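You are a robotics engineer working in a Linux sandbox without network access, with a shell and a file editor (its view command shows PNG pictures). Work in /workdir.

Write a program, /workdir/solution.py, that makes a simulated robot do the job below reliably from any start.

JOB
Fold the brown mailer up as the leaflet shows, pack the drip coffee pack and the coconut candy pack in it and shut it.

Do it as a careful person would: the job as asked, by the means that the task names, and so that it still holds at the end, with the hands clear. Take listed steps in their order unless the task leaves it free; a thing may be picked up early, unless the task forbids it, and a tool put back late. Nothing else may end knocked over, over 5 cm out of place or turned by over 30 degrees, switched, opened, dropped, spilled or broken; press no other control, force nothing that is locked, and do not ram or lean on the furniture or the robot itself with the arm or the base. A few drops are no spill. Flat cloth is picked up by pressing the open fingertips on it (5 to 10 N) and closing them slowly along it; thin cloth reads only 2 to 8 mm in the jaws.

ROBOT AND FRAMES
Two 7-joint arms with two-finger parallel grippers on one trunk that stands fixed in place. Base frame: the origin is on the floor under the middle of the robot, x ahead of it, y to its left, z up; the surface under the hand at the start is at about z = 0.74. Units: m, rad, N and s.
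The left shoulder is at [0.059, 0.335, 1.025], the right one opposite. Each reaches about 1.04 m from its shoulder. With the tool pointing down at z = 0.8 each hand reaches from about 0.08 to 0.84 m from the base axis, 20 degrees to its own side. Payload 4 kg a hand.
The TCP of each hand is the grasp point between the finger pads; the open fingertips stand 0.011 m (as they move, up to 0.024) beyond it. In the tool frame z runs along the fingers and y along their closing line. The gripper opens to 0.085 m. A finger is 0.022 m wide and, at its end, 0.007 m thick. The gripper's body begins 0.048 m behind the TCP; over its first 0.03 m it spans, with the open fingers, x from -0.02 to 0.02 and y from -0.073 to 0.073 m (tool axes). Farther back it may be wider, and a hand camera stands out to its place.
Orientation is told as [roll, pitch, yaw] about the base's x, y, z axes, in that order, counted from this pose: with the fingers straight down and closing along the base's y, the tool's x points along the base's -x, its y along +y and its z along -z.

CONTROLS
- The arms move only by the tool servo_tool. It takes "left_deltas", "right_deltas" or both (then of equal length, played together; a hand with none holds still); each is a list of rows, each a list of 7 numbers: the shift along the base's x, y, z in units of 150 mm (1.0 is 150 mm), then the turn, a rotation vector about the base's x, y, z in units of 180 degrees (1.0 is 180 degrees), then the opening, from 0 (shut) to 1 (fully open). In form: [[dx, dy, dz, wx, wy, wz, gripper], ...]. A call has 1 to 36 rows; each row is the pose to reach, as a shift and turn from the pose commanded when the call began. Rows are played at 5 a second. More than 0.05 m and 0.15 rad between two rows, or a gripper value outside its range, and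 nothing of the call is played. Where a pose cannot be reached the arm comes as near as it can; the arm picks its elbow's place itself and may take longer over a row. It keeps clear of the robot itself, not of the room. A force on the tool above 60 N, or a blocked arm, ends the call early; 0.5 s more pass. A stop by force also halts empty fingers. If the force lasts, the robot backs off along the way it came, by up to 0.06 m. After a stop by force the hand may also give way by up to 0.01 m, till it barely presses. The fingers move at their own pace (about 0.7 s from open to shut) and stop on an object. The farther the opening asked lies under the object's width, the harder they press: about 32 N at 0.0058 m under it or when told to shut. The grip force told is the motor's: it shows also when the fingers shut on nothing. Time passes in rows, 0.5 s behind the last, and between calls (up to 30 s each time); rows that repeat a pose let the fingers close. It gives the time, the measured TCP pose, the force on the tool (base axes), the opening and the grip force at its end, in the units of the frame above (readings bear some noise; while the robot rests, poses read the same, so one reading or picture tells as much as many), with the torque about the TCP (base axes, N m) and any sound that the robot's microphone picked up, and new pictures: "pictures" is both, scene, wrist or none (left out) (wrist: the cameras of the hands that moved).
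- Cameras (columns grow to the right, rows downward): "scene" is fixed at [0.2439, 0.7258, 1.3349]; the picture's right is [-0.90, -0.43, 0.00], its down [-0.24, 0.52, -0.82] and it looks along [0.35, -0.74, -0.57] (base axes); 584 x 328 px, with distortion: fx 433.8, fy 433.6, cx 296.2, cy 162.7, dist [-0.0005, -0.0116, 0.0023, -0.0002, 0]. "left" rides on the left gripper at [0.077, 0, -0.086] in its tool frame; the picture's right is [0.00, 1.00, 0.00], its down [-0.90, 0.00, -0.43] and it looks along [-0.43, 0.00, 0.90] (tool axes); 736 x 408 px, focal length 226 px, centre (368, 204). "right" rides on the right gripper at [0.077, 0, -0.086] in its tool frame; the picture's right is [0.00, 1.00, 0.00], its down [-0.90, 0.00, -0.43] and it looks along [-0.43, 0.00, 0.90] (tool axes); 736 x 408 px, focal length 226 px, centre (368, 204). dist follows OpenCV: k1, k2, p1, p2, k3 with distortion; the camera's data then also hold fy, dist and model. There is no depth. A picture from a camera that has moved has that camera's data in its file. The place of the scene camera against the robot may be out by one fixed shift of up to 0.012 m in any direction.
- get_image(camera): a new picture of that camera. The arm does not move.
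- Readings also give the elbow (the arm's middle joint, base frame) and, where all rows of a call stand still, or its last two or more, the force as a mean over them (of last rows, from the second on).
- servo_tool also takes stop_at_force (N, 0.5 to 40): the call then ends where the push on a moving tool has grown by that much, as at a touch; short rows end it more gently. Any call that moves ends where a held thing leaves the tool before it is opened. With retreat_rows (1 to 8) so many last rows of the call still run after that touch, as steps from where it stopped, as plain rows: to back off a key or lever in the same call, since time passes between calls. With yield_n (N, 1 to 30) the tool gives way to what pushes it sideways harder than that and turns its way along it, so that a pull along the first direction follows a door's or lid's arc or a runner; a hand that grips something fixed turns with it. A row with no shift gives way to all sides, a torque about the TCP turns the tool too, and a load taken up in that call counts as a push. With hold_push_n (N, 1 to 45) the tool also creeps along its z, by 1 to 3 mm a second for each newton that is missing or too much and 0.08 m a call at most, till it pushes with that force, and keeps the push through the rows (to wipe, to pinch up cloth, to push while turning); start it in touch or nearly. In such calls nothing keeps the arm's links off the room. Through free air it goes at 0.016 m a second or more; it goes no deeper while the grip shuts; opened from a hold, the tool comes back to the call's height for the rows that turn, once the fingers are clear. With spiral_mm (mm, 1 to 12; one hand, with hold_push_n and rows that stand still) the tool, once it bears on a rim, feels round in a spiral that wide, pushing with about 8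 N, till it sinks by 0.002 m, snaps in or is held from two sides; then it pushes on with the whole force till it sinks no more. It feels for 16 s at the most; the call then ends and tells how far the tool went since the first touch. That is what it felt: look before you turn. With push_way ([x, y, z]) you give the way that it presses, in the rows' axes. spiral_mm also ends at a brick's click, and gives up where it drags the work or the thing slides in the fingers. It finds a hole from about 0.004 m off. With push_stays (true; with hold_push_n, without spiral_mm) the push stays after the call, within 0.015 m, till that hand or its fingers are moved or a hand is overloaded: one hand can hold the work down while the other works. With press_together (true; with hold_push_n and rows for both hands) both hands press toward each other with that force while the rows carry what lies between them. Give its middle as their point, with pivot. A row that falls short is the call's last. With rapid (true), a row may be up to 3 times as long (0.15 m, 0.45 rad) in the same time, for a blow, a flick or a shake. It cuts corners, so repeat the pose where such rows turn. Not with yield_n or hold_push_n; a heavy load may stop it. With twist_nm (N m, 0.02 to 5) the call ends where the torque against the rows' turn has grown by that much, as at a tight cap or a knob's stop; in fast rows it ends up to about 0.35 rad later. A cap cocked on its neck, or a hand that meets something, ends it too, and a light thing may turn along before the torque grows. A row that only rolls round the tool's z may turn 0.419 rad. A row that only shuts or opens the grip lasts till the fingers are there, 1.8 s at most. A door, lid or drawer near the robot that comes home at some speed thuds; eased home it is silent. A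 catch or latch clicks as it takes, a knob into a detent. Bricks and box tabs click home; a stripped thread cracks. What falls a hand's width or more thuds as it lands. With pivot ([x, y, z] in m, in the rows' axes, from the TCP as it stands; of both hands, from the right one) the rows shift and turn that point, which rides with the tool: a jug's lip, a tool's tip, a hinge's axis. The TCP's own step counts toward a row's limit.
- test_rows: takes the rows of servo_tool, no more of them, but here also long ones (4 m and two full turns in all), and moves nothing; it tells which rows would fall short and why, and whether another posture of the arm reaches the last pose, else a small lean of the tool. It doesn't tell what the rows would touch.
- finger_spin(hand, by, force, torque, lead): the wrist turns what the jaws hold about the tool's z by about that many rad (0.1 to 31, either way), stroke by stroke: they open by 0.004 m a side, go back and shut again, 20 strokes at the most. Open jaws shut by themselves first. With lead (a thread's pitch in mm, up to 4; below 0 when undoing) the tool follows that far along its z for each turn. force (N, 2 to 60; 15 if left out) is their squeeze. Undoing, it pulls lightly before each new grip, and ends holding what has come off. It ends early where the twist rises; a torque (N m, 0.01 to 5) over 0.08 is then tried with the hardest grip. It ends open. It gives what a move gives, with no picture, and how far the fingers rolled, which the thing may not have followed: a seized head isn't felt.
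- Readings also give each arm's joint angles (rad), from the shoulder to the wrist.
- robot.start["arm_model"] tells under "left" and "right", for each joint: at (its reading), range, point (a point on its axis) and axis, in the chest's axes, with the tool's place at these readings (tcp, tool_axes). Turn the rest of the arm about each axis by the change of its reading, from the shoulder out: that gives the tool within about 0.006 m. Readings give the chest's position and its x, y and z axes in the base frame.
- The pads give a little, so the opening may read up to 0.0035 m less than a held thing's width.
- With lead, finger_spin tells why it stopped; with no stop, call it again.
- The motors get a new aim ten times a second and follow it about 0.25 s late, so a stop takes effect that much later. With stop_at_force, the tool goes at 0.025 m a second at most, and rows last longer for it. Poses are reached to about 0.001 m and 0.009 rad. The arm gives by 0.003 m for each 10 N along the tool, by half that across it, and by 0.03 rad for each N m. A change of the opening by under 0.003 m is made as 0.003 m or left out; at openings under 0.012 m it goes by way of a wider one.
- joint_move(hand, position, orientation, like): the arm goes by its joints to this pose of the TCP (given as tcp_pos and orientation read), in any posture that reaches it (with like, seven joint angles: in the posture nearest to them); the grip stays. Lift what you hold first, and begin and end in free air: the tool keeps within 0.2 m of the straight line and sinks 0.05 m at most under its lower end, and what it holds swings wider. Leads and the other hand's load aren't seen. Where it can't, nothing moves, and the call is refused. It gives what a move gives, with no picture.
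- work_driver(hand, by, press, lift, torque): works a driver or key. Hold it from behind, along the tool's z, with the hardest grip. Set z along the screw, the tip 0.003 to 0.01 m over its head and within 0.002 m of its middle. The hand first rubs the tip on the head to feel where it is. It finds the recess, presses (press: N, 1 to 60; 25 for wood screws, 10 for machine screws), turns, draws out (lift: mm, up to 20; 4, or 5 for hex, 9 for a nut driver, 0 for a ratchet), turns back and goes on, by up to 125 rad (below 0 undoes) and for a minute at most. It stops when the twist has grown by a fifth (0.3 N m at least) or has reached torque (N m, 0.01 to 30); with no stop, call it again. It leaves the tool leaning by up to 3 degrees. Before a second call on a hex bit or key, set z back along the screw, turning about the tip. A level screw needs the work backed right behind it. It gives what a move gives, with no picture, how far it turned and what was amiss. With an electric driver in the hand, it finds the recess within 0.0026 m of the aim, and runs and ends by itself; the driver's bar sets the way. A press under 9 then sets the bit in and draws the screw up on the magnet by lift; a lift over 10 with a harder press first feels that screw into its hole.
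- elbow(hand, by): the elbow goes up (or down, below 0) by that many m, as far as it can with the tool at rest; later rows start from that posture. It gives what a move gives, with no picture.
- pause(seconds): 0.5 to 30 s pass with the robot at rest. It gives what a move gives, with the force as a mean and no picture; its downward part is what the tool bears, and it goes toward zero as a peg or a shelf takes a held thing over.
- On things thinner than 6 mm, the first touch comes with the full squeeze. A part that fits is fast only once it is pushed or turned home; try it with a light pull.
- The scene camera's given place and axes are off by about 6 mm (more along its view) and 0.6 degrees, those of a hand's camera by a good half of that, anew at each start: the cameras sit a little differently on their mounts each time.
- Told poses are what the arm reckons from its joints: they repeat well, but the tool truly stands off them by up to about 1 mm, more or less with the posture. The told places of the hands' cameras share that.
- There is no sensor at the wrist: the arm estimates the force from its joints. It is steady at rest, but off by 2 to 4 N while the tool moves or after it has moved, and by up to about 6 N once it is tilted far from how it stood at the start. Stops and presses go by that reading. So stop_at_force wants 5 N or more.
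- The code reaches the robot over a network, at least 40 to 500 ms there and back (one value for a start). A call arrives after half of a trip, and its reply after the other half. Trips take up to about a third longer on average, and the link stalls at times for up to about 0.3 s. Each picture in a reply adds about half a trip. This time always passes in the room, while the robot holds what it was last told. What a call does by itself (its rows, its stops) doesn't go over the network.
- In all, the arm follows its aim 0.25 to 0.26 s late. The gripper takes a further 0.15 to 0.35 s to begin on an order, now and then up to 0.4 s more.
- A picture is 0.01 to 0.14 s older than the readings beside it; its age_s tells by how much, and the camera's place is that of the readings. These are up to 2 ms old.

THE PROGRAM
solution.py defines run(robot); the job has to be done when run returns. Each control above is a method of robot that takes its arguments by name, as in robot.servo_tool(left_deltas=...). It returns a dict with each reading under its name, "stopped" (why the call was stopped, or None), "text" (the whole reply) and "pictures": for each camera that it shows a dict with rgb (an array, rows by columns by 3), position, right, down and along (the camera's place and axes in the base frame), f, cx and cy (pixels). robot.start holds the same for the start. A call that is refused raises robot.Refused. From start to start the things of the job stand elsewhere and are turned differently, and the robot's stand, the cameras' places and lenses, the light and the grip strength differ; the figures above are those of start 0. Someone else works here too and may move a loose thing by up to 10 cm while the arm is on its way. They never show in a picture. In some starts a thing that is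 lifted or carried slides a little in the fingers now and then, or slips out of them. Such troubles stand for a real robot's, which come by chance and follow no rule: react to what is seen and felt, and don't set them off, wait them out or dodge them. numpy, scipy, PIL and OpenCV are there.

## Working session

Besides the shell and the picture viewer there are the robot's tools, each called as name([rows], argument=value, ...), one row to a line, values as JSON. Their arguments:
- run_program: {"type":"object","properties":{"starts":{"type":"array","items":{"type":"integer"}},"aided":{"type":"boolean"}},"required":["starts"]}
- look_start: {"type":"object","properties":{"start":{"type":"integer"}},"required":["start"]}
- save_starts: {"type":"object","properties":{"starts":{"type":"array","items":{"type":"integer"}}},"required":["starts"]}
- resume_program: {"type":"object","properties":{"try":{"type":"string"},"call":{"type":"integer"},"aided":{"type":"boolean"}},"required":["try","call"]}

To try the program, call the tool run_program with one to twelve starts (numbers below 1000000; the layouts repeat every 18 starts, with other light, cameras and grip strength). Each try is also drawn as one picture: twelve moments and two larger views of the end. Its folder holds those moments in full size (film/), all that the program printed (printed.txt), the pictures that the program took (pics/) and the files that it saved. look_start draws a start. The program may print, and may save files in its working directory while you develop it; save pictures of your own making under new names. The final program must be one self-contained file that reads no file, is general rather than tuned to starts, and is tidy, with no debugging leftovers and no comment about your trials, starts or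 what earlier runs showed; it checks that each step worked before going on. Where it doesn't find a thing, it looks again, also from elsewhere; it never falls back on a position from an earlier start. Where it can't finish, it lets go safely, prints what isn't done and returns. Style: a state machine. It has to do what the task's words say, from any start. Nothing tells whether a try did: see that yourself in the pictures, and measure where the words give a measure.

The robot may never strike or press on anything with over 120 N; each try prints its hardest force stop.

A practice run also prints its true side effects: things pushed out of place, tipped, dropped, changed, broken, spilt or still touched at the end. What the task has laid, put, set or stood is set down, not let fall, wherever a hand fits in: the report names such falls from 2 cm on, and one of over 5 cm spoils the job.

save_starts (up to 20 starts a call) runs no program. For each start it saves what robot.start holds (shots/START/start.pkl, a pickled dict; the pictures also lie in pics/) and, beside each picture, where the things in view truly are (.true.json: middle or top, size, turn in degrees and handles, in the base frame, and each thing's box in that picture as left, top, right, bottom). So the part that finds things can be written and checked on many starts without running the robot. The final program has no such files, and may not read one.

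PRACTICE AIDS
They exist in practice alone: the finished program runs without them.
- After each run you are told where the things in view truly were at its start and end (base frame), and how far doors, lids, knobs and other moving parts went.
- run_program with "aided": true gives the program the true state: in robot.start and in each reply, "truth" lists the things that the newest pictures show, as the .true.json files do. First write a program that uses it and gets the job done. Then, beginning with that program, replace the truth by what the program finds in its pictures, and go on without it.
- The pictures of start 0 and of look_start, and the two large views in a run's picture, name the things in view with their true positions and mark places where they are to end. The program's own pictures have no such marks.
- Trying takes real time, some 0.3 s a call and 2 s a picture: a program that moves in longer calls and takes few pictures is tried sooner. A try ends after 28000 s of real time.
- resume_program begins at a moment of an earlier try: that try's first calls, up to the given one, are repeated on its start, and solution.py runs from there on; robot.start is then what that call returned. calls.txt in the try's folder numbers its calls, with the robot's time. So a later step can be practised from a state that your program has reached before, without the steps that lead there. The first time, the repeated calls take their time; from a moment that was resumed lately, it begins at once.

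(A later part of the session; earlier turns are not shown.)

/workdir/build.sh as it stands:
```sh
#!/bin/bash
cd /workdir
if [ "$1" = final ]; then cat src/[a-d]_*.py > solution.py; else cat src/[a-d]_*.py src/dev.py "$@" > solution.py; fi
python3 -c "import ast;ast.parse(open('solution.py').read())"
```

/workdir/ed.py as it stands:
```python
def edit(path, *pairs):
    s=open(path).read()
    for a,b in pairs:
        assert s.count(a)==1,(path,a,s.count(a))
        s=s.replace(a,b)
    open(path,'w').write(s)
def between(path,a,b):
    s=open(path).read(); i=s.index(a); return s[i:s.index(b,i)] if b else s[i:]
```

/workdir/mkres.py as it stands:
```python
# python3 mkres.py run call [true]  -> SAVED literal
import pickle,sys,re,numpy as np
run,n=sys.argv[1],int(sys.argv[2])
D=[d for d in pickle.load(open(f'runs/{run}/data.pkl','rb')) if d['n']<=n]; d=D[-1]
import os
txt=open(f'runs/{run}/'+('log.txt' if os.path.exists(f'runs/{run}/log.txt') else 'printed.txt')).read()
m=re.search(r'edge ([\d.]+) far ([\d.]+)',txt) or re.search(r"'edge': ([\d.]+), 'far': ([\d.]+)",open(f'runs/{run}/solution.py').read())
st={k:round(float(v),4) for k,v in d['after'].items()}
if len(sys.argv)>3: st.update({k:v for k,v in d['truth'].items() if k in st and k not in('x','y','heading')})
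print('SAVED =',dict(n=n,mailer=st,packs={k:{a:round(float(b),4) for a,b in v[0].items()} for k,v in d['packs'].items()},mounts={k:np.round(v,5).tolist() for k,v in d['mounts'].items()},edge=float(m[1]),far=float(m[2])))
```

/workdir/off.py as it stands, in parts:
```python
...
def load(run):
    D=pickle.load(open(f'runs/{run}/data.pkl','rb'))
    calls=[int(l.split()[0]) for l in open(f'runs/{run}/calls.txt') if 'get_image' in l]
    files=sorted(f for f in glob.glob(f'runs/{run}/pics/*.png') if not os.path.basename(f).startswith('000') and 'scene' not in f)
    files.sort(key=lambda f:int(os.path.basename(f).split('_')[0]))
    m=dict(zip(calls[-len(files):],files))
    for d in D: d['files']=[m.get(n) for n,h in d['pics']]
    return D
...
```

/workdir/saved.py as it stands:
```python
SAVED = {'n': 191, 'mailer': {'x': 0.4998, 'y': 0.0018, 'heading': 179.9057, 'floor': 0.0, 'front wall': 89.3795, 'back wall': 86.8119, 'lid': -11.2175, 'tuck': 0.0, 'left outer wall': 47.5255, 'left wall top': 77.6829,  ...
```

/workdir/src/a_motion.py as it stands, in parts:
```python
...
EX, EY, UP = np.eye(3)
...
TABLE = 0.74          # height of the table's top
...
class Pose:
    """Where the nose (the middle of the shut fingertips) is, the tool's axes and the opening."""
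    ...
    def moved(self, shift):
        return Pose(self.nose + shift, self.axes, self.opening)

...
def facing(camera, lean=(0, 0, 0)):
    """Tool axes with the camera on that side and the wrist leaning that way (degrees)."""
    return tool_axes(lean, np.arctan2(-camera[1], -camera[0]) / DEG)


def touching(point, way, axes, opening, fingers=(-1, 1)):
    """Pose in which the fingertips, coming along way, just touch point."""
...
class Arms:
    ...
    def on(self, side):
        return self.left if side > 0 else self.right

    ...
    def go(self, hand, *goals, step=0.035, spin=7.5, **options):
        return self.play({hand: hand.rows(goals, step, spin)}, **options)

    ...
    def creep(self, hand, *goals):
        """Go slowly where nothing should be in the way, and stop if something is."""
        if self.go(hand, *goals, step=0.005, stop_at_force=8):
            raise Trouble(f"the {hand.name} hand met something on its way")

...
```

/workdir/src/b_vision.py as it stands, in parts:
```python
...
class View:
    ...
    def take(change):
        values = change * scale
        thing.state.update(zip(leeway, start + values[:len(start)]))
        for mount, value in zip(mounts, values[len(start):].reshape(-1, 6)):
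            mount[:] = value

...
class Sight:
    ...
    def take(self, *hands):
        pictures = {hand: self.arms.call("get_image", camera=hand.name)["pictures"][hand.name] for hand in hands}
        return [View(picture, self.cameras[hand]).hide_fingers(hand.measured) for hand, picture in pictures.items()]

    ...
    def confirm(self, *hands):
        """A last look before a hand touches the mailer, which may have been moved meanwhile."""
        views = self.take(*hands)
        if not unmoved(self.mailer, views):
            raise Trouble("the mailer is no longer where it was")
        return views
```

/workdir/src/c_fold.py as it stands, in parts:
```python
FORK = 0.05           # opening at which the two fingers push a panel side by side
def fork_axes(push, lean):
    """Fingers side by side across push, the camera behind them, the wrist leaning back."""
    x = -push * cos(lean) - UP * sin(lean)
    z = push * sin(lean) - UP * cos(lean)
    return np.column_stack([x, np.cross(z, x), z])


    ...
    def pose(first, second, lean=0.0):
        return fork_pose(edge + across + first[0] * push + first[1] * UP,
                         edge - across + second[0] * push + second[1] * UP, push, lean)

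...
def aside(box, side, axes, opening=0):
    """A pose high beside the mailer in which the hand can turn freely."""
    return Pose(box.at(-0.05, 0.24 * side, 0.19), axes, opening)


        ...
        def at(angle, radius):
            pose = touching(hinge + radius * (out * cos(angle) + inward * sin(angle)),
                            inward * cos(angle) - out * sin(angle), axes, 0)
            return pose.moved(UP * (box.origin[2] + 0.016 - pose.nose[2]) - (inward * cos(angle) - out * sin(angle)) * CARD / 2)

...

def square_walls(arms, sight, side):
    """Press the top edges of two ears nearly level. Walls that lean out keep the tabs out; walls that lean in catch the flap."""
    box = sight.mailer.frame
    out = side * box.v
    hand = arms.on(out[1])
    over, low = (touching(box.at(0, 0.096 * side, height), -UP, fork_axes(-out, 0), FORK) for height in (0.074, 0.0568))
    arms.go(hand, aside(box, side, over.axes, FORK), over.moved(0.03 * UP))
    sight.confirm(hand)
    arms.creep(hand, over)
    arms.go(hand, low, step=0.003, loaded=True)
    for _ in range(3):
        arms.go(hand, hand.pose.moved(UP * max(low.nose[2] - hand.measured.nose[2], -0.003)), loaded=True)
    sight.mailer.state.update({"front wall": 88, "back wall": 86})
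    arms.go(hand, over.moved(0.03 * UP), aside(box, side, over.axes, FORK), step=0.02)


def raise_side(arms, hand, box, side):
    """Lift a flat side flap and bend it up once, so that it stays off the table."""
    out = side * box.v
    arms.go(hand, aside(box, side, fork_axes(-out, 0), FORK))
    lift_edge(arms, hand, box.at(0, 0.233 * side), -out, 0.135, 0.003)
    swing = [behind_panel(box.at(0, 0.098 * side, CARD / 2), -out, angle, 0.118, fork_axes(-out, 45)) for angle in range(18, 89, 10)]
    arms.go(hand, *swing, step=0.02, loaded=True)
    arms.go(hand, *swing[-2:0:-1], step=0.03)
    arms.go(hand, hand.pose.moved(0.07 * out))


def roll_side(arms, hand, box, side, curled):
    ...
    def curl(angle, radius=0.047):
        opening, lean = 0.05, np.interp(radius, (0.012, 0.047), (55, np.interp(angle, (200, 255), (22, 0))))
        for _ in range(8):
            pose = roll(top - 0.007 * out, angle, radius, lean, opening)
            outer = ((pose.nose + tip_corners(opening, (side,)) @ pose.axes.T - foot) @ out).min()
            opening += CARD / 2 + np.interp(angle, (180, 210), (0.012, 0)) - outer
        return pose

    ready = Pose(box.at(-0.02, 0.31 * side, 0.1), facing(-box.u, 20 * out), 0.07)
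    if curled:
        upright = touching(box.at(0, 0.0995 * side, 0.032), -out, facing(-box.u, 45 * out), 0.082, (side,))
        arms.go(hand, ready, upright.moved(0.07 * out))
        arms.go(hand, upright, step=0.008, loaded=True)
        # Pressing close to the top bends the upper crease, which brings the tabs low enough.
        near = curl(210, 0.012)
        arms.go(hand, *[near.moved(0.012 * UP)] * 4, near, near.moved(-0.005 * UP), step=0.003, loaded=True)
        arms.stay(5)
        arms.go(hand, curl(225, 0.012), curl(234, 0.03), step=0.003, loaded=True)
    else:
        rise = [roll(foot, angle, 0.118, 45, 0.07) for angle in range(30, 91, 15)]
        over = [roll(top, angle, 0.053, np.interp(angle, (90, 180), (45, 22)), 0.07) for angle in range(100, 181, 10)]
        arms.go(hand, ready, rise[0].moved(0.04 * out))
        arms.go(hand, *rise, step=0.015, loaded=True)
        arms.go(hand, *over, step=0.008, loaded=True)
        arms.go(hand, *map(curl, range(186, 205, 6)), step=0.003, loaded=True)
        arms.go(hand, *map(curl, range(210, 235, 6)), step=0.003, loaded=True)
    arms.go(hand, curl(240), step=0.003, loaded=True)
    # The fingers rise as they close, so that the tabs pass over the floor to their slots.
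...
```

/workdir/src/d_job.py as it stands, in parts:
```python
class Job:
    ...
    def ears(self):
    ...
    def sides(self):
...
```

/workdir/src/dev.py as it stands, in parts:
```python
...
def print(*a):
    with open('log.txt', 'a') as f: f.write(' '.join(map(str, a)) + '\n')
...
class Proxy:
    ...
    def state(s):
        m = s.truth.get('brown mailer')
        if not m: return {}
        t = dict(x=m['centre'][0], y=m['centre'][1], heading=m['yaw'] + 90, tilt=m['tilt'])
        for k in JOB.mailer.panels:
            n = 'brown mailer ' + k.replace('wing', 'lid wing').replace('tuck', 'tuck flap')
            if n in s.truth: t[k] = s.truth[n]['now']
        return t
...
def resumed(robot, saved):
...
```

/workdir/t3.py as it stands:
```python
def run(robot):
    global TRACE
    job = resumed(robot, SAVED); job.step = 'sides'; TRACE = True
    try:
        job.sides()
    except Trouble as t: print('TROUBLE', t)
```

resume_program(try="049_start34", call=191, aided=true)

```text
start 34: the program ran to its end; ended at 639 s after 42 calls; force stops 0; side effects: none; picture: runs/053_start34/film.png
truly, at the start (base frame, m): brown mailer middle [0.575, -0.009, 0.741], turned 70.0 degrees; drip coffee pack middle [0.733, 0.358, 0.749], turned -51.0 degrees; brown mailer inside top [0.571, -0.008, 0.743], turned 70.0 degrees; coconut candy pack middle [0.686, -0.232, 0.749], turned 130.0 degrees; brown mailer right lid wing middle [0.438, 0.158, 0.741], turned to 0.0 degrees (shut 90.0, open 0.0); brown mailer right back ear middle [0.53, 0.137, 0.741], turned to 0.0 degrees (shut 90.0, open 0.0); brown mailer right inner wall middle [0.643, 0.178, 0.741], turned to 0.0 degrees (shut 90.0, open 0.0); brown mailer right wall top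 middle [0.631, 0.146, 0.741], turned to 0.0 degrees (shut 90.0, open 0.0); brown mailer right outer wall middle [0.619, 0.113, 0.741], turned to 0.0 degrees (shut 90.0, open 0.0); brown mailer lid middle [0.402, 0.053, 0.741], turned to -0.0 degrees (shut 90.0, open 0.0); brown mailer left back ear middle [0.447, -0.093, 0.741], turned to 0.0 degrees (shut 90.0, open 0.0); brown mailer back wall middle [0.488, 0.022, 0.741], turned to -0.0 degrees (shut 90.0, open 0.0); brown mailer left wall top middle [0.519, -0.164, 0.741], turned to 0.0 degrees (shut 90.0, open 0.0); brown mailer left inner wall middle [0.508, -0.196, 0.741], turned to 0.0 degrees (shut 90.0, open 0.0); brown mailer left outer wall middle [0.531, -0.131, 0.741], turned to 0.0 degrees (shut 90.0, open 0.0); brown mailer tuck flap middle [0.319, 0.083, 0.741], turned to -0.0 degrees (shut 90.0, open 0.0)
truly, at the end (base frame, m): brown mailer middle [0.503, 0.004, 0.741], turned 90.0 degrees; drip coffee pack middle [0.733, 0.358, 0.749], turned -51.0 degrees; brown mailer inside top [0.499, 0.004, 0.743], turned 90.0 degrees; coconut candy pack middle [0.708, -0.249, 0.749], turned 130.0 degrees; brown mailer left lid wing middle [0.425, -0.106, 0.864], turned to 0.1 degrees (shut 90.0, open 0.0); brown mailer tuck flap middle [0.405, 0.004, 0.948], turned to -0.8 degrees (shut 90.0, open 0.0); brown mailer right lid wing middle [0.425, 0.115, 0.864], turned to 0.1 degrees (shut 90.0, open 0.0); brown mailer lid middle [0.425, 0.004, 0.863], turned to -11.3 degrees (shut 90.0, open 0.0); brown mailer left inner wall middle [0.503, -0.107, 0.807], turned to 68.8 degrees (shut 90.0, open 0.0); brown mailer left wall top middle [0.503, -0.136, 0.792], turned to 41.3 degrees (shut 90.0, open 0.0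); brown mailer left back ear middle [0.468, -0.092, 0.773], turned to 87.2 degrees (shut 90.0, open 0.0); brown mailer left outer wall middle [0.503, -0.115, 0.765], turned to 48.3 degrees (shut 90.0, open 0.0); brown mailer left front ear middle [0.536, -0.092, 0.771], turned to 87.9 degrees (shut 90.0, open 0.0); brown mailer right inner wall middle [0.503, 0.203, 0.742], turned to -0.0 degrees (shut 90.0, open 0.0); brown mailer right back ear middle [0.468, 0.101, 0.773], turned to 86.3 degrees (shut 90.0, open 0.0); brown mailer right wall top middle [0.503, 0.169, 0.742], turned to -0.0 degrees (shut 90.0, open 0.0)
truly, parts that move: brown mailer right lid wing turns from 90 (shut) to 0 (open) degrees: 0 at the start, 0 to 0.1 on the way, 0.1 at the end; brown mailer right back ear turns from 90 (shut) to 0 (open) degrees: 0 at the start, 0 to 87.2 on the way, 86.3 at the end; brown mailer right inner wall turns from 90 (shut) to 0 (open) degrees: 0 at the start, 0 to 0 on the way, -0 at the end; brown mailer right wall top turns from 90 (shut) to 0 (open) degrees: 0 at the start, 0 to 0 on the way, -0 at the end; brown mailer right outer wall turns from 90 (shut) to 0 (open) degrees: 0 at the start, 0 to 0.8 on the way, 0.4 at the end; brown mailer lid turns from 90 (shut) to 0 (open) degrees: -0 at the start, -11.5 to -0 on the way, -11.3 at the end; brown mailer left back ear turns from 90 (shut) to 0 (open) degrees: 0 at the start, 0 to 89.9 on the way, 87.2 at the end; brown mailer back wall turns from 90 (shut) to 0 (open) degrees: -0 at the start, -0 to 91.4 on the way, 88.1 at the end
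```

```bash
cd /workdir && cut -c1-170 runs/053_start34/log.txt
```

```text
#192 square_wal:1205 l[1.5, -96.6, 101.2] o49.6 F[2, 0, 1] F=91 B=87 lid=-11 Lo=49 Lt=41 Li=63 Lfe=88 Lbe=87 Rfe=86 Rbe=86 @0.501,0.002,180
#194 creep:251 l[1.2, -97.1, 71.5] o49.6 F[2, 1, 1]
#195 square_wal:1208 l[0.0, -96.2, 56.4] o49.9 F[0, 1, 4] B=89
#196 square_wal:1210 l[-0.4, -95.9, 55.2] o49.9 F[1, 0, 7] B=90
#197 square_wal:1210 l[-0.4, -95.9, 54.9] o50.5 F[1, 1, 8] F=92 Rbe=87
#198 square_wal:1210 l[-1.1, -95.9, 54.4] o50.8 F[0, 1, 9] B=91
#199 square_wal:1212 l[-48.7, -239.5, 190.2] o49.6 F[2, 0, 0]
#200 hold_floor:1158 l[-20.4, -61.8, 116.7] o0.0 F[2, -2, 1] B=89
#202 creep:251 l[-10.9, -20.3, 15.1] o0.0 F[1, 0, 0]
#203 press_down:997 l[-11.1, -19.9, 6.3] o0.0 F[1, 0, 1]
#204 press_down:1002 l[-11.2, -19.9, 5.9] o0.0 F[6, -3, 22]
[sides confirm 722] #205 t=567 (0.500,0.002,180) err -1.2,-0.2,-0.1 [139  90]
#206 roll_side:1246 r[2.2, 132.1, 53.6] o82.1 F[-1, -1, 1]
#207 roll_side:1247 r[1.6, 62.9, 53.2] o82.4 F[-1, 2, 0] Lo=87 Lfe=90 Lbe=89
#208 roll_side:1250 r[2.6, 87.7, 54.3] o33.1 F[-2, 0, -1] Lo=90 @0.503,0.008,180
#209 roll_side:1250 r[3.5, 93.7, 45.4] o34.5 F[-2, 1, 11] Lo=81 Lt=48 Li=78
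#211 roll_side:1252 r[4.4, 90.5, 40.5] o31.6 F[-3, -1, 3] Lo=86 Lt=51 Li=88
#212 roll_side:1252 r[3.6, 90.7, 31.9] o31.6 F[-1, -2, 3] Lo=88 Lt=60 Li=92
#213 roll_side:1261 r[3.3, 88.9, 21.9] o34.5 F[-1, -2, 1] Li=96
#214 roll_side:1265 r[3.9, 91.2, 20.5] o28.1 F[-1, -2, 0] Lo=89 Li=102
#215 roll_side:1265 r[4.3, 94.5, 21.5] o22.0 F[-1, -2, 2] Lt=61 Li=108
#216 roll_side:1265 r[4.3, 96.6, 23.0] o16.5 F[-1, -3, -1] Lo=90 Lt=63 Li=114 @0.504,0.006,180
#217 roll_side:1265 r[4.6, 97.7, 24.2] o12.8 F[-1, -3, 0] Li=116
#218 roll_side:1265 r[4.4, 95.5, 24.5] o9.3 F[0, -5, 0] @0.504,0.004,180
#219 roll_side:1267 r[4.0, 97.6, 95.2] o29.9 F[-1, 0, 1] Lo=52 Lt=40 Li=69 Lfe=88 Lbe=87
#220 fold_side:1281 r[4.5, 97.3, 74.7] o0.0 F[-1, -1, 3]
#221 fold_side:1282 r[4.5, 97.1, 65.6] o0.0 F[-1, 0, 3] Lo=51 Lt=44 Li=76
#222 fold_side:1284 r[3.9, 96.4, 93.4] o0.0 F[-2, -1, 2] Lt=41 Li=69
#223 fold_side:1281 r[-25.8, 96.5, 75.5] o0.0 F[-1, 0, 0]
#224 fold_side:1282 r[-25.2, 97.0, 65.6] o0.0 F[0, -1, 4] Lo=48 Lt=44 Li=77
#225 fold_side:1284 r[-25.5, 96.8, 94.6] o0.0 F[-2, -1, 0] Lt=41 Li=69
#226 fold_side:1281 r[34.6, 95.9, 74.2] o0.0 F[-1, -2, 2] Li=70
#227 fold_side:1282 r[34.4, 96.0, 66.0] o0.0 F[-2, -1, 3] B=88 Lt=44 Li=76
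#228 fold_side:1284 r[34.4, 97.4, 94.6] o0.0 F[-1, 0, 2] Lt=41 Li=69
#229 fold_side:1287 r[-45.8, 242.3, 189.7] o0.0 F[-2, -1, 2]
#230 let_go:1173 l[-46.2, -237.7, 177.3] o0.0 F[1, -2, 0]
#231 look_in:693 l[27.4, -233.8, 290.1] o0.0 F[1, -2, 0] r[27.6, 146.6, 291.1] o0.0 F[-3, -1, 0]
[sides look] #233 t=638 (0.502,0.004,180) err -1.3,0.0,-0.2 [447  43]
```

```bash
cd /workdir && python3 - <<'E'
from ed import *
edit('src/c_fold.py',('(0.074, 0.0568)','(0.074, 0.057)'),
('''        near = curl(210, 0.012)
        arms.go(hand, *[near.moved(0.012 * UP)] * 4, near, near.moved(-0.005 * UP), step=0.003, loaded=True)
''','''        near = curl(210, 0.012)
        closing = [Pose(upright.nose + t * (near.nose + 0.012 * UP - upright.nose), near.axes, upright.opening + t * (near.opening - upright.opening))
                   for t in np.linspace(0, 1, 12)]
        arms.go(hand, *closing, loaded=True)
        arms.go(hand, near, near.moved(-0.005 * UP), step=0.003, loaded=True)
'''),
('''        upright = touching(box.at(0, 0.0995 * side, 0.032), -out, facing(-box.u, 45 * out), 0.082, (side,))''',
'''        upright = touching(box.at(0, 0.0995 * side, 0.032), -out, facing(-box.u, 55 * out), 0.082, (side,))'''))
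E
python3 mkres.py 049_start34 146 > saved.py; ./build.sh saved.py t3.py
```

```text
(no output)
```

resume_program(try="049_start34", call=146, aided=true)

```text
start 34: the program ran to its end; ended at 537 s after 43 calls; force stops 0; side effects: none; picture: runs/054_start34/film.png
truly, at the start (base frame, m): brown mailer middle [0.575, -0.009, 0.741], turned 70.0 degrees; drip coffee pack middle [0.733, 0.358, 0.749], turned -51.0 degrees; brown mailer inside top [0.571, -0.008, 0.743], turned 70.0 degrees; coconut candy pack middle [0.686, -0.232, 0.749], turned 130.0 degrees; brown mailer right lid wing middle [0.438, 0.158, 0.741], turned to 0.0 degrees (shut 90.0, open 0.0); brown mailer right back ear middle [0.53, 0.137, 0.741], turned to 0.0 degrees (shut 90.0, open 0.0); brown mailer right inner wall middle [0.643, 0.178, 0.741], turned to 0.0 degrees (shut 90.0, open 0.0); brown mailer right wall top middle [0.631, 0.146, 0.741], turned to 0.0 degrees (shut 90.0, open 0.0); brown mailer right outer wall middle [0.619, 0.113, 0.741], turned to 0.0 degrees (shut 90.0, open 0.0); brown mailer lid middle [0.402, 0.053, 0.741], turned to -0.0 degrees (shut 90.0, open 0.0); brown mailer left back ear middle [0.447, -0.093, 0.741], turned to 0.0 degrees (shut 90.0, open 0.0); brown mailer back wall middle [0.488, 0.022, 0.741], turned to -0.0 degrees (shut 90.0, open 0.0); brown mailer left wall top middle [0.519, -0.164, 0.741], turned to 0.0 degrees (shut 90.0, open 0.0); brown mailer left inner wall middle [0.508, -0.196, 0.741], turned to 0.0 degrees (shut 90.0, open 0.0); brown mailer left outer wall middle [0.531, -0.131, 0.741], turned to 0.0 degrees (shut 90.0, open 0.0); brown mailer tuck flap middle [0.319, 0.083, 0.741], turned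 to -0.0 degrees (shut 90.0, open 0.0)
truly, at the end (base frame, m): brown mailer middle [0.501, 0.002, 0.741], turned 90.0 degrees; drip coffee pack middle [0.733, 0.358, 0.749], turned -51.0 degrees; brown mailer inside top [0.497, 0.002, 0.743], turned 90.0 degrees; coconut candy pack middle [0.708, -0.249, 0.749], turned 130.0 degrees; brown mailer left lid wing middle [0.423, -0.109, 0.864], turned to 0.1 degrees (shut 90.0, open 0.0); brown mailer tuck flap middle [0.402, 0.002, 0.948], turned to -0.8 degrees (shut 90.0, open 0.0); brown mailer right lid wing middle [0.423, 0.112, 0.864], turned to 0.1 degrees (shut 90.0, open 0.0); brown mailer lid middle [0.423, 0.002, 0.863], turned to -11.4 degrees (shut 90.0, open 0.0); brown mailer left wall top middle [0.501, -0.093, 0.805], turned to 81.0 degrees (shut 90.0, open 0.0); brown mailer left outer wall middle [0.501, -0.097, 0.773], turned to 89.6 degrees (shut 90.0, open 0.0); brown mailer left inner wall middle [0.501, -0.09, 0.775], turned to 98.3 degrees (shut 90.0, open 0.0); brown mailer left back ear middle [0.466, -0.093, 0.773], turned to 89.5 degrees (shut 90.0, open 0.0); brown mailer right inner wall middle [0.501, 0.201, 0.742], turned to -0.0 degrees (shut 90.0, open 0.0); brown mailer right back ear middle [0.466, 0.098, 0.773], turned to 86.4 degrees (shut 90.0, open 0.0); brown mailer back wall middle [0.438, 0.002, 0.773], turned to 88.0 degrees (shut 90.0, open 0.0); brown mailer right wall top middle [0.501, 0.167, 0.742], turned to -0.0 degrees (shut 90.0, open 0.0)
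truly, parts that move: brown mailer right lid wing turns from 90 (shut) to 0 (open) degrees: 0 at the start, 0 to 0.1 on the way, 0.1 at the end; brown mailer right back ear turns from 90 (shut) to 0 (open) degrees: 0 at the start, 0 to 87.2 on the way, 86.4 at the end; brown mailer right inner wall turns from 90 (shut) to 0 (open) degrees: 0 at the start, 0 to 0 on the way, -0 at the end; brown mailer right wall top turns from 90 (shut) to 0 (open) degrees: 0 at the start, 0 to 0 on the way, -0 at the end; brown mailer right outer wall turns from 90 (shut) to 0 (open) degrees: 0 at the start, 0 to 0 on the way, 0 at the end; brown mailer lid turns from 90 (shut) to 0 (open) degrees: -0 at the start, -11.5 to -0 on the way, -11.4 at the end; brown mailer left back ear turns from 90 (shut) to 0 (open) degrees: 0 at the start, 0 to 90 on the way, 89.5 at the end; brown mailer back wall turns from 90 (shut) to 0 (open) degrees: -0 at the start, -0 to 88 on the way, 88 at the end
```

```bash
cd /workdir && cut -c1-170 runs/054_start34/log.txt | grep -v -E "lift_edge|raise_side|creep"
```

```text
#147 square_wal:1205 l[0.7, -96.9, 102.5] o50.5 F[1, 1, 0] F=85 B=79 lid=-12 Lfe=88 Lbe=87 Rfe=87 Rbe=87 @0.501,0.001,180
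#150 square_wal:1208 l[-0.1, -96.6, 57.2] o50.5 F[1, 0, 4] B=80
#151 square_wal:1210 l[0.1, -96.1, 55.3] o51.3 F[1, 0, 7] F=88 B=83
#152 square_wal:1210 l[0.4, -96.3, 52.9] o50.8 F[1, 1, 5] F=92 B=87
#153 square_wal:1210 l[0.1, -96.4, 53.5] o50.5 F[1, 1, 5] F=91
#154 square_wal:1212 l[-49.0, -240.2, 190.5] o49.3 F[2, 0, 0]
#155 hold_floor:1158 l[-21.3, -62.6, 117.4] o0.0 F[1, -1, 0] B=85
#158 press_down:997 l[-11.1, -20.4, 6.3] o0.0 F[2, -2, 2]
#159 press_down:1002 l[-11.2, -20.3, 5.8] o0.0 F[6, -5, 22]
#170 roll_side:1259 r[-0.5, 265.6, 17.3] o71.6 F[-4, 2, 6]
#171 roll_side:1260 r[2.4, 123.3, 78.1] o69.9 F[-2, -1, 1] Lo=87 Lt=4 Li=4 Lfe=89 Lbe=89
#172 roll_side:1261 r[1.9, 74.2, 44.9] o70.5 F[-2, 0, 2] Lo=90 Lt=79 Li=12
#173 roll_side:1262 r[2.4, 72.4, 31.8] o58.9 F[-2, -1, 3] Lt=95 Li=17
#174 roll_side:1263 r[2.2, 80.7, 22.4] o38.3 F[-2, 1, 5] B=86 Lt=98 Li=43
#175 roll_side:1264 r[1.8, 83.8, 22.9] o32.5 F[0, 1, 2] Li=50
#176 roll_side:1268 r[1.6, 86.5, 21.6] o27.3 F[1, 2, 3] Li=57
#177 roll_side:1268 r[1.7, 88.5, 21.6] o24.1 F[0, 1, 0] Lo=89 Li=63
#178 roll_side:1268 r[1.3, 90.6, 22.3] o20.3 F[-1, -3, -2] Lt=87 Li=78
#179 roll_side:1268 r[1.0, 93.3, 23.6] o14.8 F[-3, -1, -3] Lt=74 Li=99
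#180 roll_side:1268 r[1.0, 95.5, 24.4] o9.3 F[-1, 2, -1] Lt=70 Li=110
#181 roll_side:1270 r[1.9, 94.1, 95.9] o29.9 F[-2, 0, 0] Lt=79 Li=101
#182 fold_side:1284 r[0.8, 93.9, 74.1] o0.0 F[-2, 0, 2]
  #183 heard click, click
#183 fold_side:1285 r[1.3, 93.7, 66.7] o0.0 F[-1, -1, 3] B=88 Lt=81 Li=98
#184 fold_side:1287 r[0.9, 94.4, 94.4] o0.0 F[-1, -1, 0]
#185 fold_side:1290 r[-48.9, 239.2, 190.5] o0.0 F[-1, -1, 0]
#186 let_go:1173 l[-48.6, -240.1, 178.2] o0.0 F[1, -1, 0]
#187 look_in:693 l[25.4, -235.1, 289.3] o0.0 F[1, 0, 1] r[24.1, 144.8, 289.2] o0.0 F[-2, -1, 1]
[sides look] #189 t=536 (0.500,0.001,180) err -1.2,-1.0,-0.1 [491  22]
```

```bash
cd /workdir; cat > t3.py <<'E'
def run(robot):
    global TRACE
    job = resumed(robot, SAVED); job.step = 'sides'; arms, sight = job.arms, job.sight
    box = sight.mailer.frame; side = -1; out = side * box.v; hand = arms.on(out[1])
    at = lambda w, o: touching(box.at(0, 0.096 * side, w), -UP, fork_axes(-out, 0), o)
    arms.go(hand, aside(box, side, at(0, 0).axes, 0.072), at(0.104, 0.072)); arms.creep(hand, at(0.074, 0.072))
    def show(tag):
        sight.take(hand); t = arms.robot.state(); print(tag, f"cmd={(hand.pose.nose[2]-TABLE)*1000:.1f} z={(hand.measured.nose[2]-TABLE)*1000:.1f} o={hand.measured.opening*1000:.1f} Fz={hand.force[2]:.0f} F={t['front wall']:.1f} B={t['back wall']:.1f} ears {t['right front ear']:.0f} {t['right back ear']:.0f}")
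    try:
        for w in (0.061, 0.060, 0.059, 0.058, 0.057):
            arms.go(hand, *[at(0.072, 0.072)] * 3, at(w + 0.001, 0.072), step=0.003, loaded=True); show(f'press {w}')
            arms.go(hand, *[at(w, o) for o in (0.068, 0.064, 0.06, 0.056, 0.052) for _ in range(2)], at(w, 0.052), loaded=True); show('     closed')
            arms.go(hand, at(0.072, 0.052), step=0.005); show('         up')
    except Trouble as t: print('TROUBLE', t)
E
./build.sh saved.py t3.py
```

```text
(no output)
```

resume_program(try="049_start34", call=146, aided=true)

```text
start 34: the program ran to its end; ended at 481 s after 32 calls; force stops 0; side effects: none; picture: runs/055_start34/film.png
truly, at the start (base frame, m): brown mailer middle [0.575, -0.009, 0.741], turned 70.0 degrees; drip coffee pack middle [0.733, 0.358, 0.749], turned -51.0 degrees; brown mailer inside top [0.571, -0.008, 0.743], turned 70.0 degrees; coconut candy pack middle [0.686, -0.232, 0.749], turned 130.0 degrees; brown mailer right lid wing middle [0.438, 0.158, 0.741], turned to 0.0 degrees (shut 90.0, open 0.0); brown mailer right back ear middle [0.53, 0.137, 0.741], turned to 0.0 degrees (shut 90.0, open 0.0); brown mailer right inner wall middle [0.643, 0.178, 0.741], turned to 0.0 degrees (shut 90.0, open 0.0); brown mailer right wall top middle [0.631, 0.146, 0.741], turned to 0.0 degrees (shut 90.0, open 0.0); brown mailer right outer wall middle [0.619, 0.113, 0.741], turned to 0.0 degrees (shut 90.0, open 0.0); brown mailer lid middle [0.402, 0.053, 0.741], turned to -0.0 degrees (shut 90.0, open 0.0); brown mailer left back ear middle [0.447, -0.093, 0.741], turned to 0.0 degrees (shut 90.0, open 0.0); brown mailer back wall middle [0.488, 0.022, 0.741], turned to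 -0.0 degrees (shut 90.0, open 0.0); brown mailer left wall top middle [0.519, -0.164, 0.741], turned to 0.0 degrees (shut 90.0, open 0.0); brown mailer left inner wall middle [0.508, -0.196, 0.741], turned to 0.0 degrees (shut 90.0, open 0.0); brown mailer left outer wall middle [0.531, -0.131, 0.741], turned to 0.0 degrees (shut 90.0, open 0.0); brown mailer tuck flap middle [0.319, 0.083, 0.741], turned to -0.0 degrees (shut 90.0, open 0.0)
truly, at the end (base frame, m): brown mailer middle [0.506, 0.0, 0.741], turned 89.0 degrees; drip coffee pack middle [0.733, 0.358, 0.749], turned -51.0 degrees; brown mailer inside top [0.502, 0.0, 0.743], turned 89.0 degrees; coconut candy pack middle [0.708, -0.249, 0.749], turned 130.0 degrees; brown mailer right back ear middle [0.473, 0.099, 0.772], turned to 83.0 degrees (shut 90.0, open 0.0); brown mailer right front ear middle [0.54, 0.096, 0.771], turned to 86.2 degrees (shut 90.0, open 0.0); brown mailer right lid wing middle [0.432, 0.112, 0.864], turned to -0.6 degrees (shut 90.0, open 0.0); brown mailer right outer wall middle [0.507, 0.13, 0.742], turned to 0.0 degrees (shut 90.0, open 0.0); brown mailer right wall top middle [0.508, 0.165, 0.742], turned to 0.0 degrees (shut 90.0, open 0.0); brown mailer lid middle [0.431, 0.001, 0.863], turned to -12.4 degrees (shut 90.0, open 0.0); brown mailer back wall middle [0.444, 0.001, 0.773], turned to 89.6 degrees (shut 90.0, open 0.0); brown mailer front wall middle [0.566, -0.001, 0.773], turned to 92.1 degrees (shut 90.0, open 0.0); brown mailer right inner wall middle [0.508, 0.199, 0.742], turned to -0.0 degrees (shut 90.0, open 0.0); brown mailer tuck flap middle [0.411, 0.001, 0.948], turned to -0.8 degrees (shut 90.0, open 0.0); brown mailer left back ear middle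 [0.47, -0.096, 0.772], turned to 87.2 degrees (shut 90.0, open 0.0); brown mailer left front ear middle [0.537, -0.096, 0.771], turned to 87.7 degrees (shut 90.0, open 0.0)
truly, parts that move: brown mailer right lid wing turns from 90 (shut) to 0 (open) degrees: 0 at the start, -0.6 to 0.1 on the way, -0.6 at the end; brown mailer right back ear turns from 90 (shut) to 0 (open) degrees: 0 at the start, 0 to 86.7 on the way, 83 at the end; brown mailer right inner wall turns from 90 (shut) to 0 (open) degrees: 0 at the start, 0 to 0 on the way, -0 at the end; brown mailer right wall top turns from 90 (shut) to 0 (open) degrees: 0 at the start, 0 to 0 on the way, 0 at the end; brown mailer right outer wall turns from 90 (shut) to 0 (open) degrees: 0 at the start, 0 to 0 on the way, 0 at the end; brown mailer lid turns from 90 (shut) to 0 (open) degrees: -0 at the start, -12.4 to -0 on the way, -12.4 at the end; brown mailer left back ear turns from 90 (shut) to 0 (open) degrees: 0 at the start, 0 to 87.2 on the way, 87.2 at the end; brown mailer back wall turns from 90 (shut) to 0 (open) degrees: -0 at the start, -0 to 92.2 on the way, 89.6 at the end
```

```bash
cd /workdir && cat runs/055_start34/log.txt
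```

```text
press 0.061 cmd=53.8 z=55.9 o=71.9 Fz=3 F=85.1 B=79.4 ears 87 87
     closed cmd=57.8 z=58.3 o=51.9 Fz=0 F=86.9 B=87.1 ears 87 85
         up cmd=69.2 z=69.9 o=51.9 Fz=0 F=86.9 B=87.1 ears 87 85
press 0.06 cmd=52.8 z=53.2 o=71.9 Fz=1 F=86.9 B=87.1 ears 87 85
     closed cmd=56.8 z=57.4 o=52.5 Fz=0 F=90.3 B=89.8 ears 87 85
         up cmd=69.0 z=69.4 o=52.5 Fz=-0 F=90.3 B=89.8 ears 87 85
press 0.059 cmd=51.8 z=52.5 o=72.5 Fz=-0 F=90.3 B=89.8 ears 87 85
     closed cmd=55.8 z=56.5 o=52.8 Fz=0 F=91.7 B=89.8 ears 86 85
         up cmd=68.5 z=68.2 o=52.5 Fz=-0 F=91.7 B=89.8 ears 86 85
press 0.058 cmd=50.8 z=51.8 o=72.8 Fz=3 F=91.7 B=89.8 ears 86 85
     closed cmd=54.8 z=55.7 o=52.5 Fz=3 F=92.1 B=92.2 ears 86 84
         up cmd=68.7 z=68.6 o=51.9 Fz=-0 F=92.1 B=89.6 ears 86 83
press 0.057 cmd=49.8 z=52.3 o=72.5 Fz=4 F=92.1 B=88.6 ears 86 83
     closed cmd=53.8 z=55.7 o=51.9 Fz=3 F=92.1 B=92.2 ears 86 84
         up cmd=69.1 z=69.5 o=51.6 Fz=-1 F=92.1 B=89.6 ears 86 83
```

```bash
cd /workdir && python3 - <<'E'
from ed import *
edit('src/c_fold.py',
(between('src/c_fold.py','def square_walls','def raise_side'),
'''def square_walls(arms, sight, side):
    """Draw the front and back walls nearly upright by closing the fingertips along the top edges of two ears.

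    Walls that lean out would keep the tabs from their slots, and walls that lean in would catch the flap.
    """
    box = sight.mailer.frame
    out = side * box.v
    hand = arms.on(out[1])
    at = lambda height, opening: touching(box.at(0, 0.096 * side, height), -UP, fork_axes(-out, 0), opening)
    over = at(0.074, 0.072)
    arms.go(hand, aside(box, side, over.axes, over.opening), over.moved(0.03 * UP))
    sight.confirm(hand)
    arms.creep(hand, over)
    arms.go(hand, over, over, at(0.062, 0.072), step=0.003, loaded=True)
    arms.go(hand, *[at(0.061, opening) for opening in np.repeat((0.068, 0.064, 0.06, 0.056, 0.052), (2, 2, 2, 2, 3))], loaded=True)
    sight.mailer.state.update({"front wall": 87, "back wall": 87})
    arms.go(hand, at(0.104, 0.052), aside(box, side, over.axes, FORK), step=0.02)


'''))
E
tail -5 runs/040_start11/printed.txt | cut -c1-200; head -3 runs/040_start11/calls.txt; tail -3 runs/040_start11/calls.txt; python3 -c "
import pickle
for r in ('040_start11','039_start11'):
  for d in pickle.load(open(f'runs/{r}/data.pkl','rb')): print(r,d['n'],d['kind'],{k[:9]:round(v) for k,v in d['truth'].items() if 'wall' in k})" | tail -22
```

```text
#181 fold_side:992 r[0.9, 94.8, 24.9] o9.1 F[-2, -2, 1] Lo=90 Li=119
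#182 fold_side:994 r[1.0, 95.2, 95.8] o30.1 F[-1, 0, 0] Lo=52 Lt=36 Li=70 Lfe=88 Lbe=87
#183 fold_side:996 r[1.3, 94.7, 74.3] o0.0 F[-1, 1, 1] Lt=38 Li=73
#184 fold_side:997 r[0.9, 94.8, 68.4] o0.0 F[0, 1, 3] B=83 Lo=50 Lt=40 Li=77
#185 fold_side:998 r[-48.7, 239.8, 189.8] o0.0 F[0, -2, 1] Li=70
1 0.2 s get_image
2 0.9 s get_image
3 4.5 s servo_tool
183 521.8 s servo_tool
184 524.6 s servo_tool
185 527.1 s servo_tool
039_start11 86 find_mailer {'front wal': 27, 'back wall': 89, 'left oute': 0, 'left wall': 0, 'left inne': 0, 'right out': 0, 'right wal': 0, 'right inn': 0}
039_start11 89 confirm {'front wal': 27, 'back wall': 89, 'left oute': 0, 'left wall': 0, 'left inne': 0, 'right out': 0, 'right wal': 0, 'right inn': 0}
039_start11 104 find_mailer {'front wal': 89, 'back wall': 88, 'left oute': 0, 'left wall': 0, 'left inne': 0, 'right out': 0, 'right wal': 0, 'right inn': 0}
039_start11 107 confirm {'front wal': 89, 'back wall': 88, 'left oute': 0, 'left wall': 0, 'left inne': 0, 'right out': 0, 'right wal': 0, 'right inn': 0}
039_start11 114 find_mailer {'front wal': 89, 'back wall': 88, 'left oute': 0, 'left wall': 0, 'left inne': 0, 'right out': 0, 'right wal': 0, 'right inn': 0}
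039_start11 117 confirm {'front wal': 90, 'back wall': 85, 'left oute': 0, 'left wall': 0, 'left inne': 0, 'right out': 0, 'right wal': 0, 'right inn': 0}
039_start11 134 find_mailer {'front wal': 90, 'back wall': 85, 'left oute': 0, 'left wall': 0, 'left inne': 0, 'right out': 0, 'right wal': 0, 'right inn': 0}
039_start11 137 confirm {'front wal': 84, 'back wall': 81, 'left oute': 0, 'left wall': 0, 'left inne': 0, 'right out': 0, 'right wal': 0, 'right inn': 0}
039_start11 154 find_mailer {'front wal': 84, 'back wall': 81, 'left oute': 0, 'left wall': 0, 'left inne': 0, 'right out': 0, 'right wal': 0, 'right inn': 0}
039_start11 157 confirm {'front wal': 82, 'back wall': 80, 'left oute': 0, 'left wall': 0, 'left inne': 0, 'right out': 0, 'right wal': 0, 'right inn': 0}
039_start11 189 find_mailer {'front wal': 82, 'back wall': 83, 'left oute': 50, 'left wall': 37, 'left inne': 70, 'right out': 0, 'right wal': 0, 'right inn': 0}
039_start11 192 confirm {'front wal': 83, 'back wall': 83, 'left oute': 50, 'left wall': 37, 'left inne': 70, 'right out': 0, 'right wal': 0, 'right inn': 0}
039_start11 225 find_mailer {'front wal': 83, 'back wall': 83, 'left oute': 50, 'left wall': 37, 'left inne': 69, 'right out': 51, 'right wal': 45, 'right inn': 65}
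039_start11 227 spot_pack {'front wal': 83, 'back wall': 83, 'left oute': 50, 'left wall': 37, 'left inne': 69, 'right out': 51, 'right wal': 45, 'right inn': 65}
039_start11 233 confirm {'front wal': 83, 'back wall': 83, 'left oute': 50, 'left wall': 37, 'left inne': 69, 'right out': 51, 'right wal': 45, 'right inn': 65}
039_start11 241 find_mailer {'front wal': 83, 'back wall': 83, 'left oute': 50, 'left wall': 37, 'left inne': 69, 'right out': 51, 'right wal': 45, 'right inn': 65}
039_start11 243 spot_pack {'front wal': 83, 'back wall': 83, 'left oute': 50, 'left wall': 37, 'left inne': 69, 'right out': 51, 'right wal': 45, 'right inn': 65}
039_start11 249 confirm {'front wal': 83, 'back wall': 83, 'left oute': 50, 'left wall': 37, 'left inne': 69, 'right out': 51, 'right wal': 45, 'right inn': 65}
039_start11 257 find_mailer {'front wal': 83, 'back wall': 83, 'left oute': 51, 'left wall': 37, 'left inne': 70, 'right out': 51, 'right wal': 45, 'right inn': 65}
039_start11 276 find_mailer {'front wal': 83, 'back wall': 83, 'left oute': 51, 'left wall': 37, 'left inne': 69, 'right out': 51, 'right wal': 48, 'right inn': 70}
039_start11 291 find_mailer {'front wal': 83, 'back wall': 83, 'left oute': 52, 'left wall': 40, 'left inne': 78, 'right out': 51, 'right wal': 48, 'right inn': 70}
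039_start11 313 find_mailer {'front wal': 83, 'back wall': 82, 'left oute': 51, 'left wall': 36, 'left inne': 76, 'right out': 51, 'right wal': 38, 'right inn': 68}
```

```bash
cd /workdir && python3 mkres.py 039_start11 189 true > saved.py; cut -c1-300 saved.py; cat > t3.py <<'E'
def run(robot):
    global TRACE
    job = resumed(robot, SAVED); job.step = 'sides'; TRACE = True
    job.shape.update({'left outer wall': 48, 'left wall top': 78, 'left inner wall': 97})
    try:
        job.sides()
    except Trouble as t: print('TROUBLE', t)
E
./build.sh saved.py t3.py
```

```text
SAVED = {'n': 189, 'mailer': {'x': 0.5167, 'y': 0.0008, 'heading': 180.22, 'floor': 0.0, 'front wall': 82.5, 'back wall': 82.6, 'lid': -11.3, 'tuck': -0.9, 'left outer wall': 50.4, 'left wall top': 36.8, 'left inner wall': 69.5, 'left front ear': 88.0, 'left back ear': 87.3, 'left wing': 0.1, 'right
```

resume_program(try="039_start11", call=189, aided=true)

```text
start 11: the program ran to its end; ended at 637 s after 40 calls; force stops 0; side effects: none; picture: runs/056_start11/film.png
truly, at the start (base frame, m): brown mailer middle [0.631, -0.049, 0.741], turned 29.0 degrees; drip coffee pack middle [0.672, 0.296, 0.749], turned -8.0 degrees; brown mailer inside top [0.629, -0.045, 0.743], turned 29.0 degrees; coconut candy pack middle [0.665, -0.368, 0.749], turned 74.0 degrees; brown mailer tuck flap middle [0.499, 0.19, 0.741], turned to -0.0 degrees (shut 90.0, open 0.0); brown mailer lid middle [0.541, 0.113, 0.741], turned to -0.0 degrees (shut 90.0, open 0.0); brown mailer left front ear middle [0.568, -0.188, 0.741], turned to -0.0 degrees (shut 90.0, open 0.0); brown mailer right lid wing middle [0.637, 0.167, 0.741], turned to 0.0 degrees (shut 90.0, open 0.0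); brown mailer left lid wing middle [0.444, 0.06, 0.741], turned to 0.0 degrees (shut 90.0, open 0.0); brown mailer back wall middle [0.586, 0.033, 0.741], turned to -0.0 degrees (shut 90.0, open 0.0); brown mailer left inner wall middle [0.456, -0.145, 0.741], turned to 0.0 degrees (shut 90.0, open 0.0); brown mailer left wall top middle [0.486, -0.128, 0.741], turned to 0.0 degrees (shut 90.0, open 0.0); brown mailer left outer wall middle [0.517, -0.112, 0.741], turned to 0.0 degrees (shut 90.0, open 0.0); brown mailer right back ear middle [0.693, 0.091, 0.741], turned to 0.0 degrees (shut 90.0, open 0.0); brown mailer front wall middle [0.676, -0.13, 0.741], turned to 0.0 degrees (shut 90.0, open 0.0); brown mailer left back ear middle [0.479, -0.028, 0.741], turned to 0.0 degrees (shut 90.0, open 0.0)
truly, at the end (base frame, m): brown mailer middle [0.518, 0.002, 0.741], turned 90.0 degrees; drip coffee pack middle [0.706, 0.343, 0.749], turned -8.0 degrees; brown mailer inside top [0.514, 0.002, 0.743], turned 90.0 degrees; coconut candy pack middle [0.686, -0.367, 0.749], turned 73.0 degrees; brown mailer left lid wing middle [0.442, -0.109, 0.864], turned to 0.1 degrees (shut 90.0, open 0.0); brown mailer tuck flap middle [0.422, 0.002, 0.949], turned to -0.9 degrees (shut 90.0, open 0.0); brown mailer right lid wing middle [0.442, 0.112, 0.864], turned to 0.1 degrees (shut 90.0, open 0.0); brown mailer left inner wall middle [0.518, -0.111, 0.807], turned to 71.8 degrees (shut 90.0, open 0.0); brown mailer lid middle [0.442, 0.002, 0.863], turned to -11.4 degrees (shut 90.0, open 0.0); brown mailer left wall top middle [0.518, -0.139, 0.792], turned to 36.8 degrees (shut 90.0, open 0.0); brown mailer left back ear middle [0.483, -0.094, 0.772], turned to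 87.4 degrees (shut 90.0, open 0.0); brown mailer left outer wall middle [0.518, -0.118, 0.765], turned to 48.0 degrees (shut 90.0, open 0.0); brown mailer left front ear middle [0.552, -0.094, 0.772], turned to 88.0 degrees (shut 90.0, open 0.0); brown mailer right inner wall middle [0.517, 0.201, 0.742], turned to -0.0 degrees (shut 90.0, open 0.0); brown mailer right back ear middle [0.483, 0.098, 0.772], turned to 88.0 degrees (shut 90.0, open 0.0); brown mailer right wall top middle [0.517, 0.167, 0.742], turned to -0.0 degrees (shut 90.0, open 0.0)
truly, parts that move: brown mailer tuck flap turns from 90 (shut) to 0 (open) degrees: -0 at the start, -0.9 to 3 on the way, -0.9 at the end; brown mailer lid turns from 90 (shut) to 0 (open) degrees: -0 at the start, -26.4 to 9.4 on the way, -11.4 at the end; brown mailer left front ear turns from 90 (shut) to 0 (open) degrees: -0 at the start, -40 to 150 on the way, 88 at the end; brown mailer right lid wing turns from 90 (shut) to 0 (open) degrees: 0 at the start, 0 to 0.1 on the way, 0.1 at the end; brown mailer left lid wing turns from 90 (shut) to 0 (open) degrees: 0 at the start, 0 to 0.1 on the way, 0.1 at the end; brown mailer back wall turns from 90 (shut) to 0 (open) degrees: -0 at the start, -0 to 152.9 on the way, 89 at the end; brown mailer left inner wall turns from 90 (shut) to 0 (open) degrees: 0 at the start, 0 to 120.9 on the way, 71.8 at the end; brown mailer left wall top turns from 90 (shut) to 0 (open) degrees: 0 at the start, 0 to 72.6 on the way, 36.8 at the end
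```

```bash
cd /workdir && cut -c1-170 runs/056_start11/log.txt | grep -v -E "lift_edge|raise_side|creep"
```

```text
#190 square_wal:1209 l[0.7, -96.3, 97.4] o72.0 F[0, 1, 0] F=83 B=83 lid=-11 Lo=50 Lt=37 Li=70 Lfe=88 Lbe=87 Rfe=87 Rbe=88 @0.517,0.001,180
#193 square_wal:1212 l[-0.0, -96.4, 55.5] o72.3 F[0, -1, 6]
#194 square_wal:1213 l[0.5, -95.7, 57.5] o50.9 F[0, 1, 0] F=90 B=90
#195 square_wal:1215 l[-48.9, -239.3, 189.0] o50.9 F[0, 1, 0]
#196 hold_floor:1158 l[-20.8, -60.6, 116.4] o0.0 F[0, -1, 1]
#199 press_down:997 l[-11.5, -20.1, 7.3] o0.0 F[1, -1, 1]
#200 press_down:1002 l[-11.5, -20.2, 6.6] o0.0 F[7, -4, 23]
[sides confirm 442] #201 t=563 (0.517,0.001,180) err -0.3,-0.2,0.2 [129  94]
#202 roll_side:1249 r[0.3, 136.4, 59.6] o81.9 F[0, 3, 4]
#203 roll_side:1250 r[0.1, 67.6, 59.3] o82.4 F[0, 4, 1] Lo=85 Lfe=89 Lbe=89
#204 roll_side:1255 r[0.4, 89.9, 57.6] o34.4 F[1, 2, 1] Lo=87
#205 roll_side:1256 r[0.2, 90.3, 42.4] o35.2 F[1, 2, 7] Lo=84 Lt=46 Li=86
#207 roll_side:1258 r[1.3, 87.2, 35.5] o32.0 F[-1, 2, 3] Lo=86 Lt=44 Li=98
#208 roll_side:1258 r[1.4, 86.1, 32.6] o32.0 F[0, 4, 1] Lt=47
#209 roll_side:1267 r[0.3, 83.1, 23.4] o32.0 F[-1, 4, 4] Lo=90 Lt=52
#210 roll_side:1271 r[0.9, 85.8, 21.4] o27.5 F[0, 2, 0] Li=104
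#211 roll_side:1271 r[1.4, 88.9, 21.5] o22.1 F[-1, 0, 2] Lt=56 Li=108
#212 roll_side:1271 r[2.3, 92.9, 22.9] o13.1 F[1, 2, 0] Li=118
#213 roll_side:1271 r[2.0, 93.1, 23.8] o12.8 F[1, -2, -2]
#214 roll_side:1271 r[2.0, 94.7, 24.1] o9.1 F[-1, 0, -1] Lt=59 Li=121
#215 roll_side:1273 r[0.8, 94.2, 94.0] o30.1 F[0, 0, 1] Lo=52 Lt=37 Li=72 Lfe=88 Lbe=87
#216 fold_side:1287 r[1.4, 94.6, 74.6] o0.0 F[0, 0, 2] Li=73
#217 fold_side:1288 r[1.6, 94.6, 65.8] o0.0 F[-1, 1, 2] Lo=50 Lt=40 Li=80
#218 fold_side:1290 r[0.6, 94.5, 94.3] o0.0 F[-1, 0, 0] Lt=37 Li=72
#219 fold_side:1287 r[-29.4, 94.5, 75.4] o0.0 F[-1, 0, 1] Li=73
#220 fold_side:1288 r[-29.6, 94.8, 66.1] o0.0 F[1, 2, 2] Lo=49 Lt=40 Li=81
#221 fold_side:1290 r[-29.6, 94.7, 94.4] o0.0 F[0, 0, 0] Lt=37 Li=72
#222 fold_side:1287 r[31.3, 94.3, 75.1] o0.0 F[-1, 1, 1] Li=74
#223 fold_side:1288 r[31.5, 94.8, 66.0] o0.0 F[0, 1, 3] B=89 Lt=40 Li=81
#224 fold_side:1290 r[30.9, 94.9, 95.2] o0.0 F[0, 0, -1] Lt=37 Li=72
#225 fold_side:1293 r[-49.9, 240.2, 188.9] o0.0 F[-1, -2, 0]
#226 let_go:1173 l[-47.6, -238.9, 177.3] o0.0 F[1, 0, -1]
#227 look_in:693 l[24.5, -234.6, 289.6] o0.0 F[-1, 0, -1] r[23.6, 145.8, 289.8] o0.0 F[0, 2, 0]
[sides look] #229 t=636 (0.517,0.001,180) err -1.4,-0.6,0.1 [447  40]
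```

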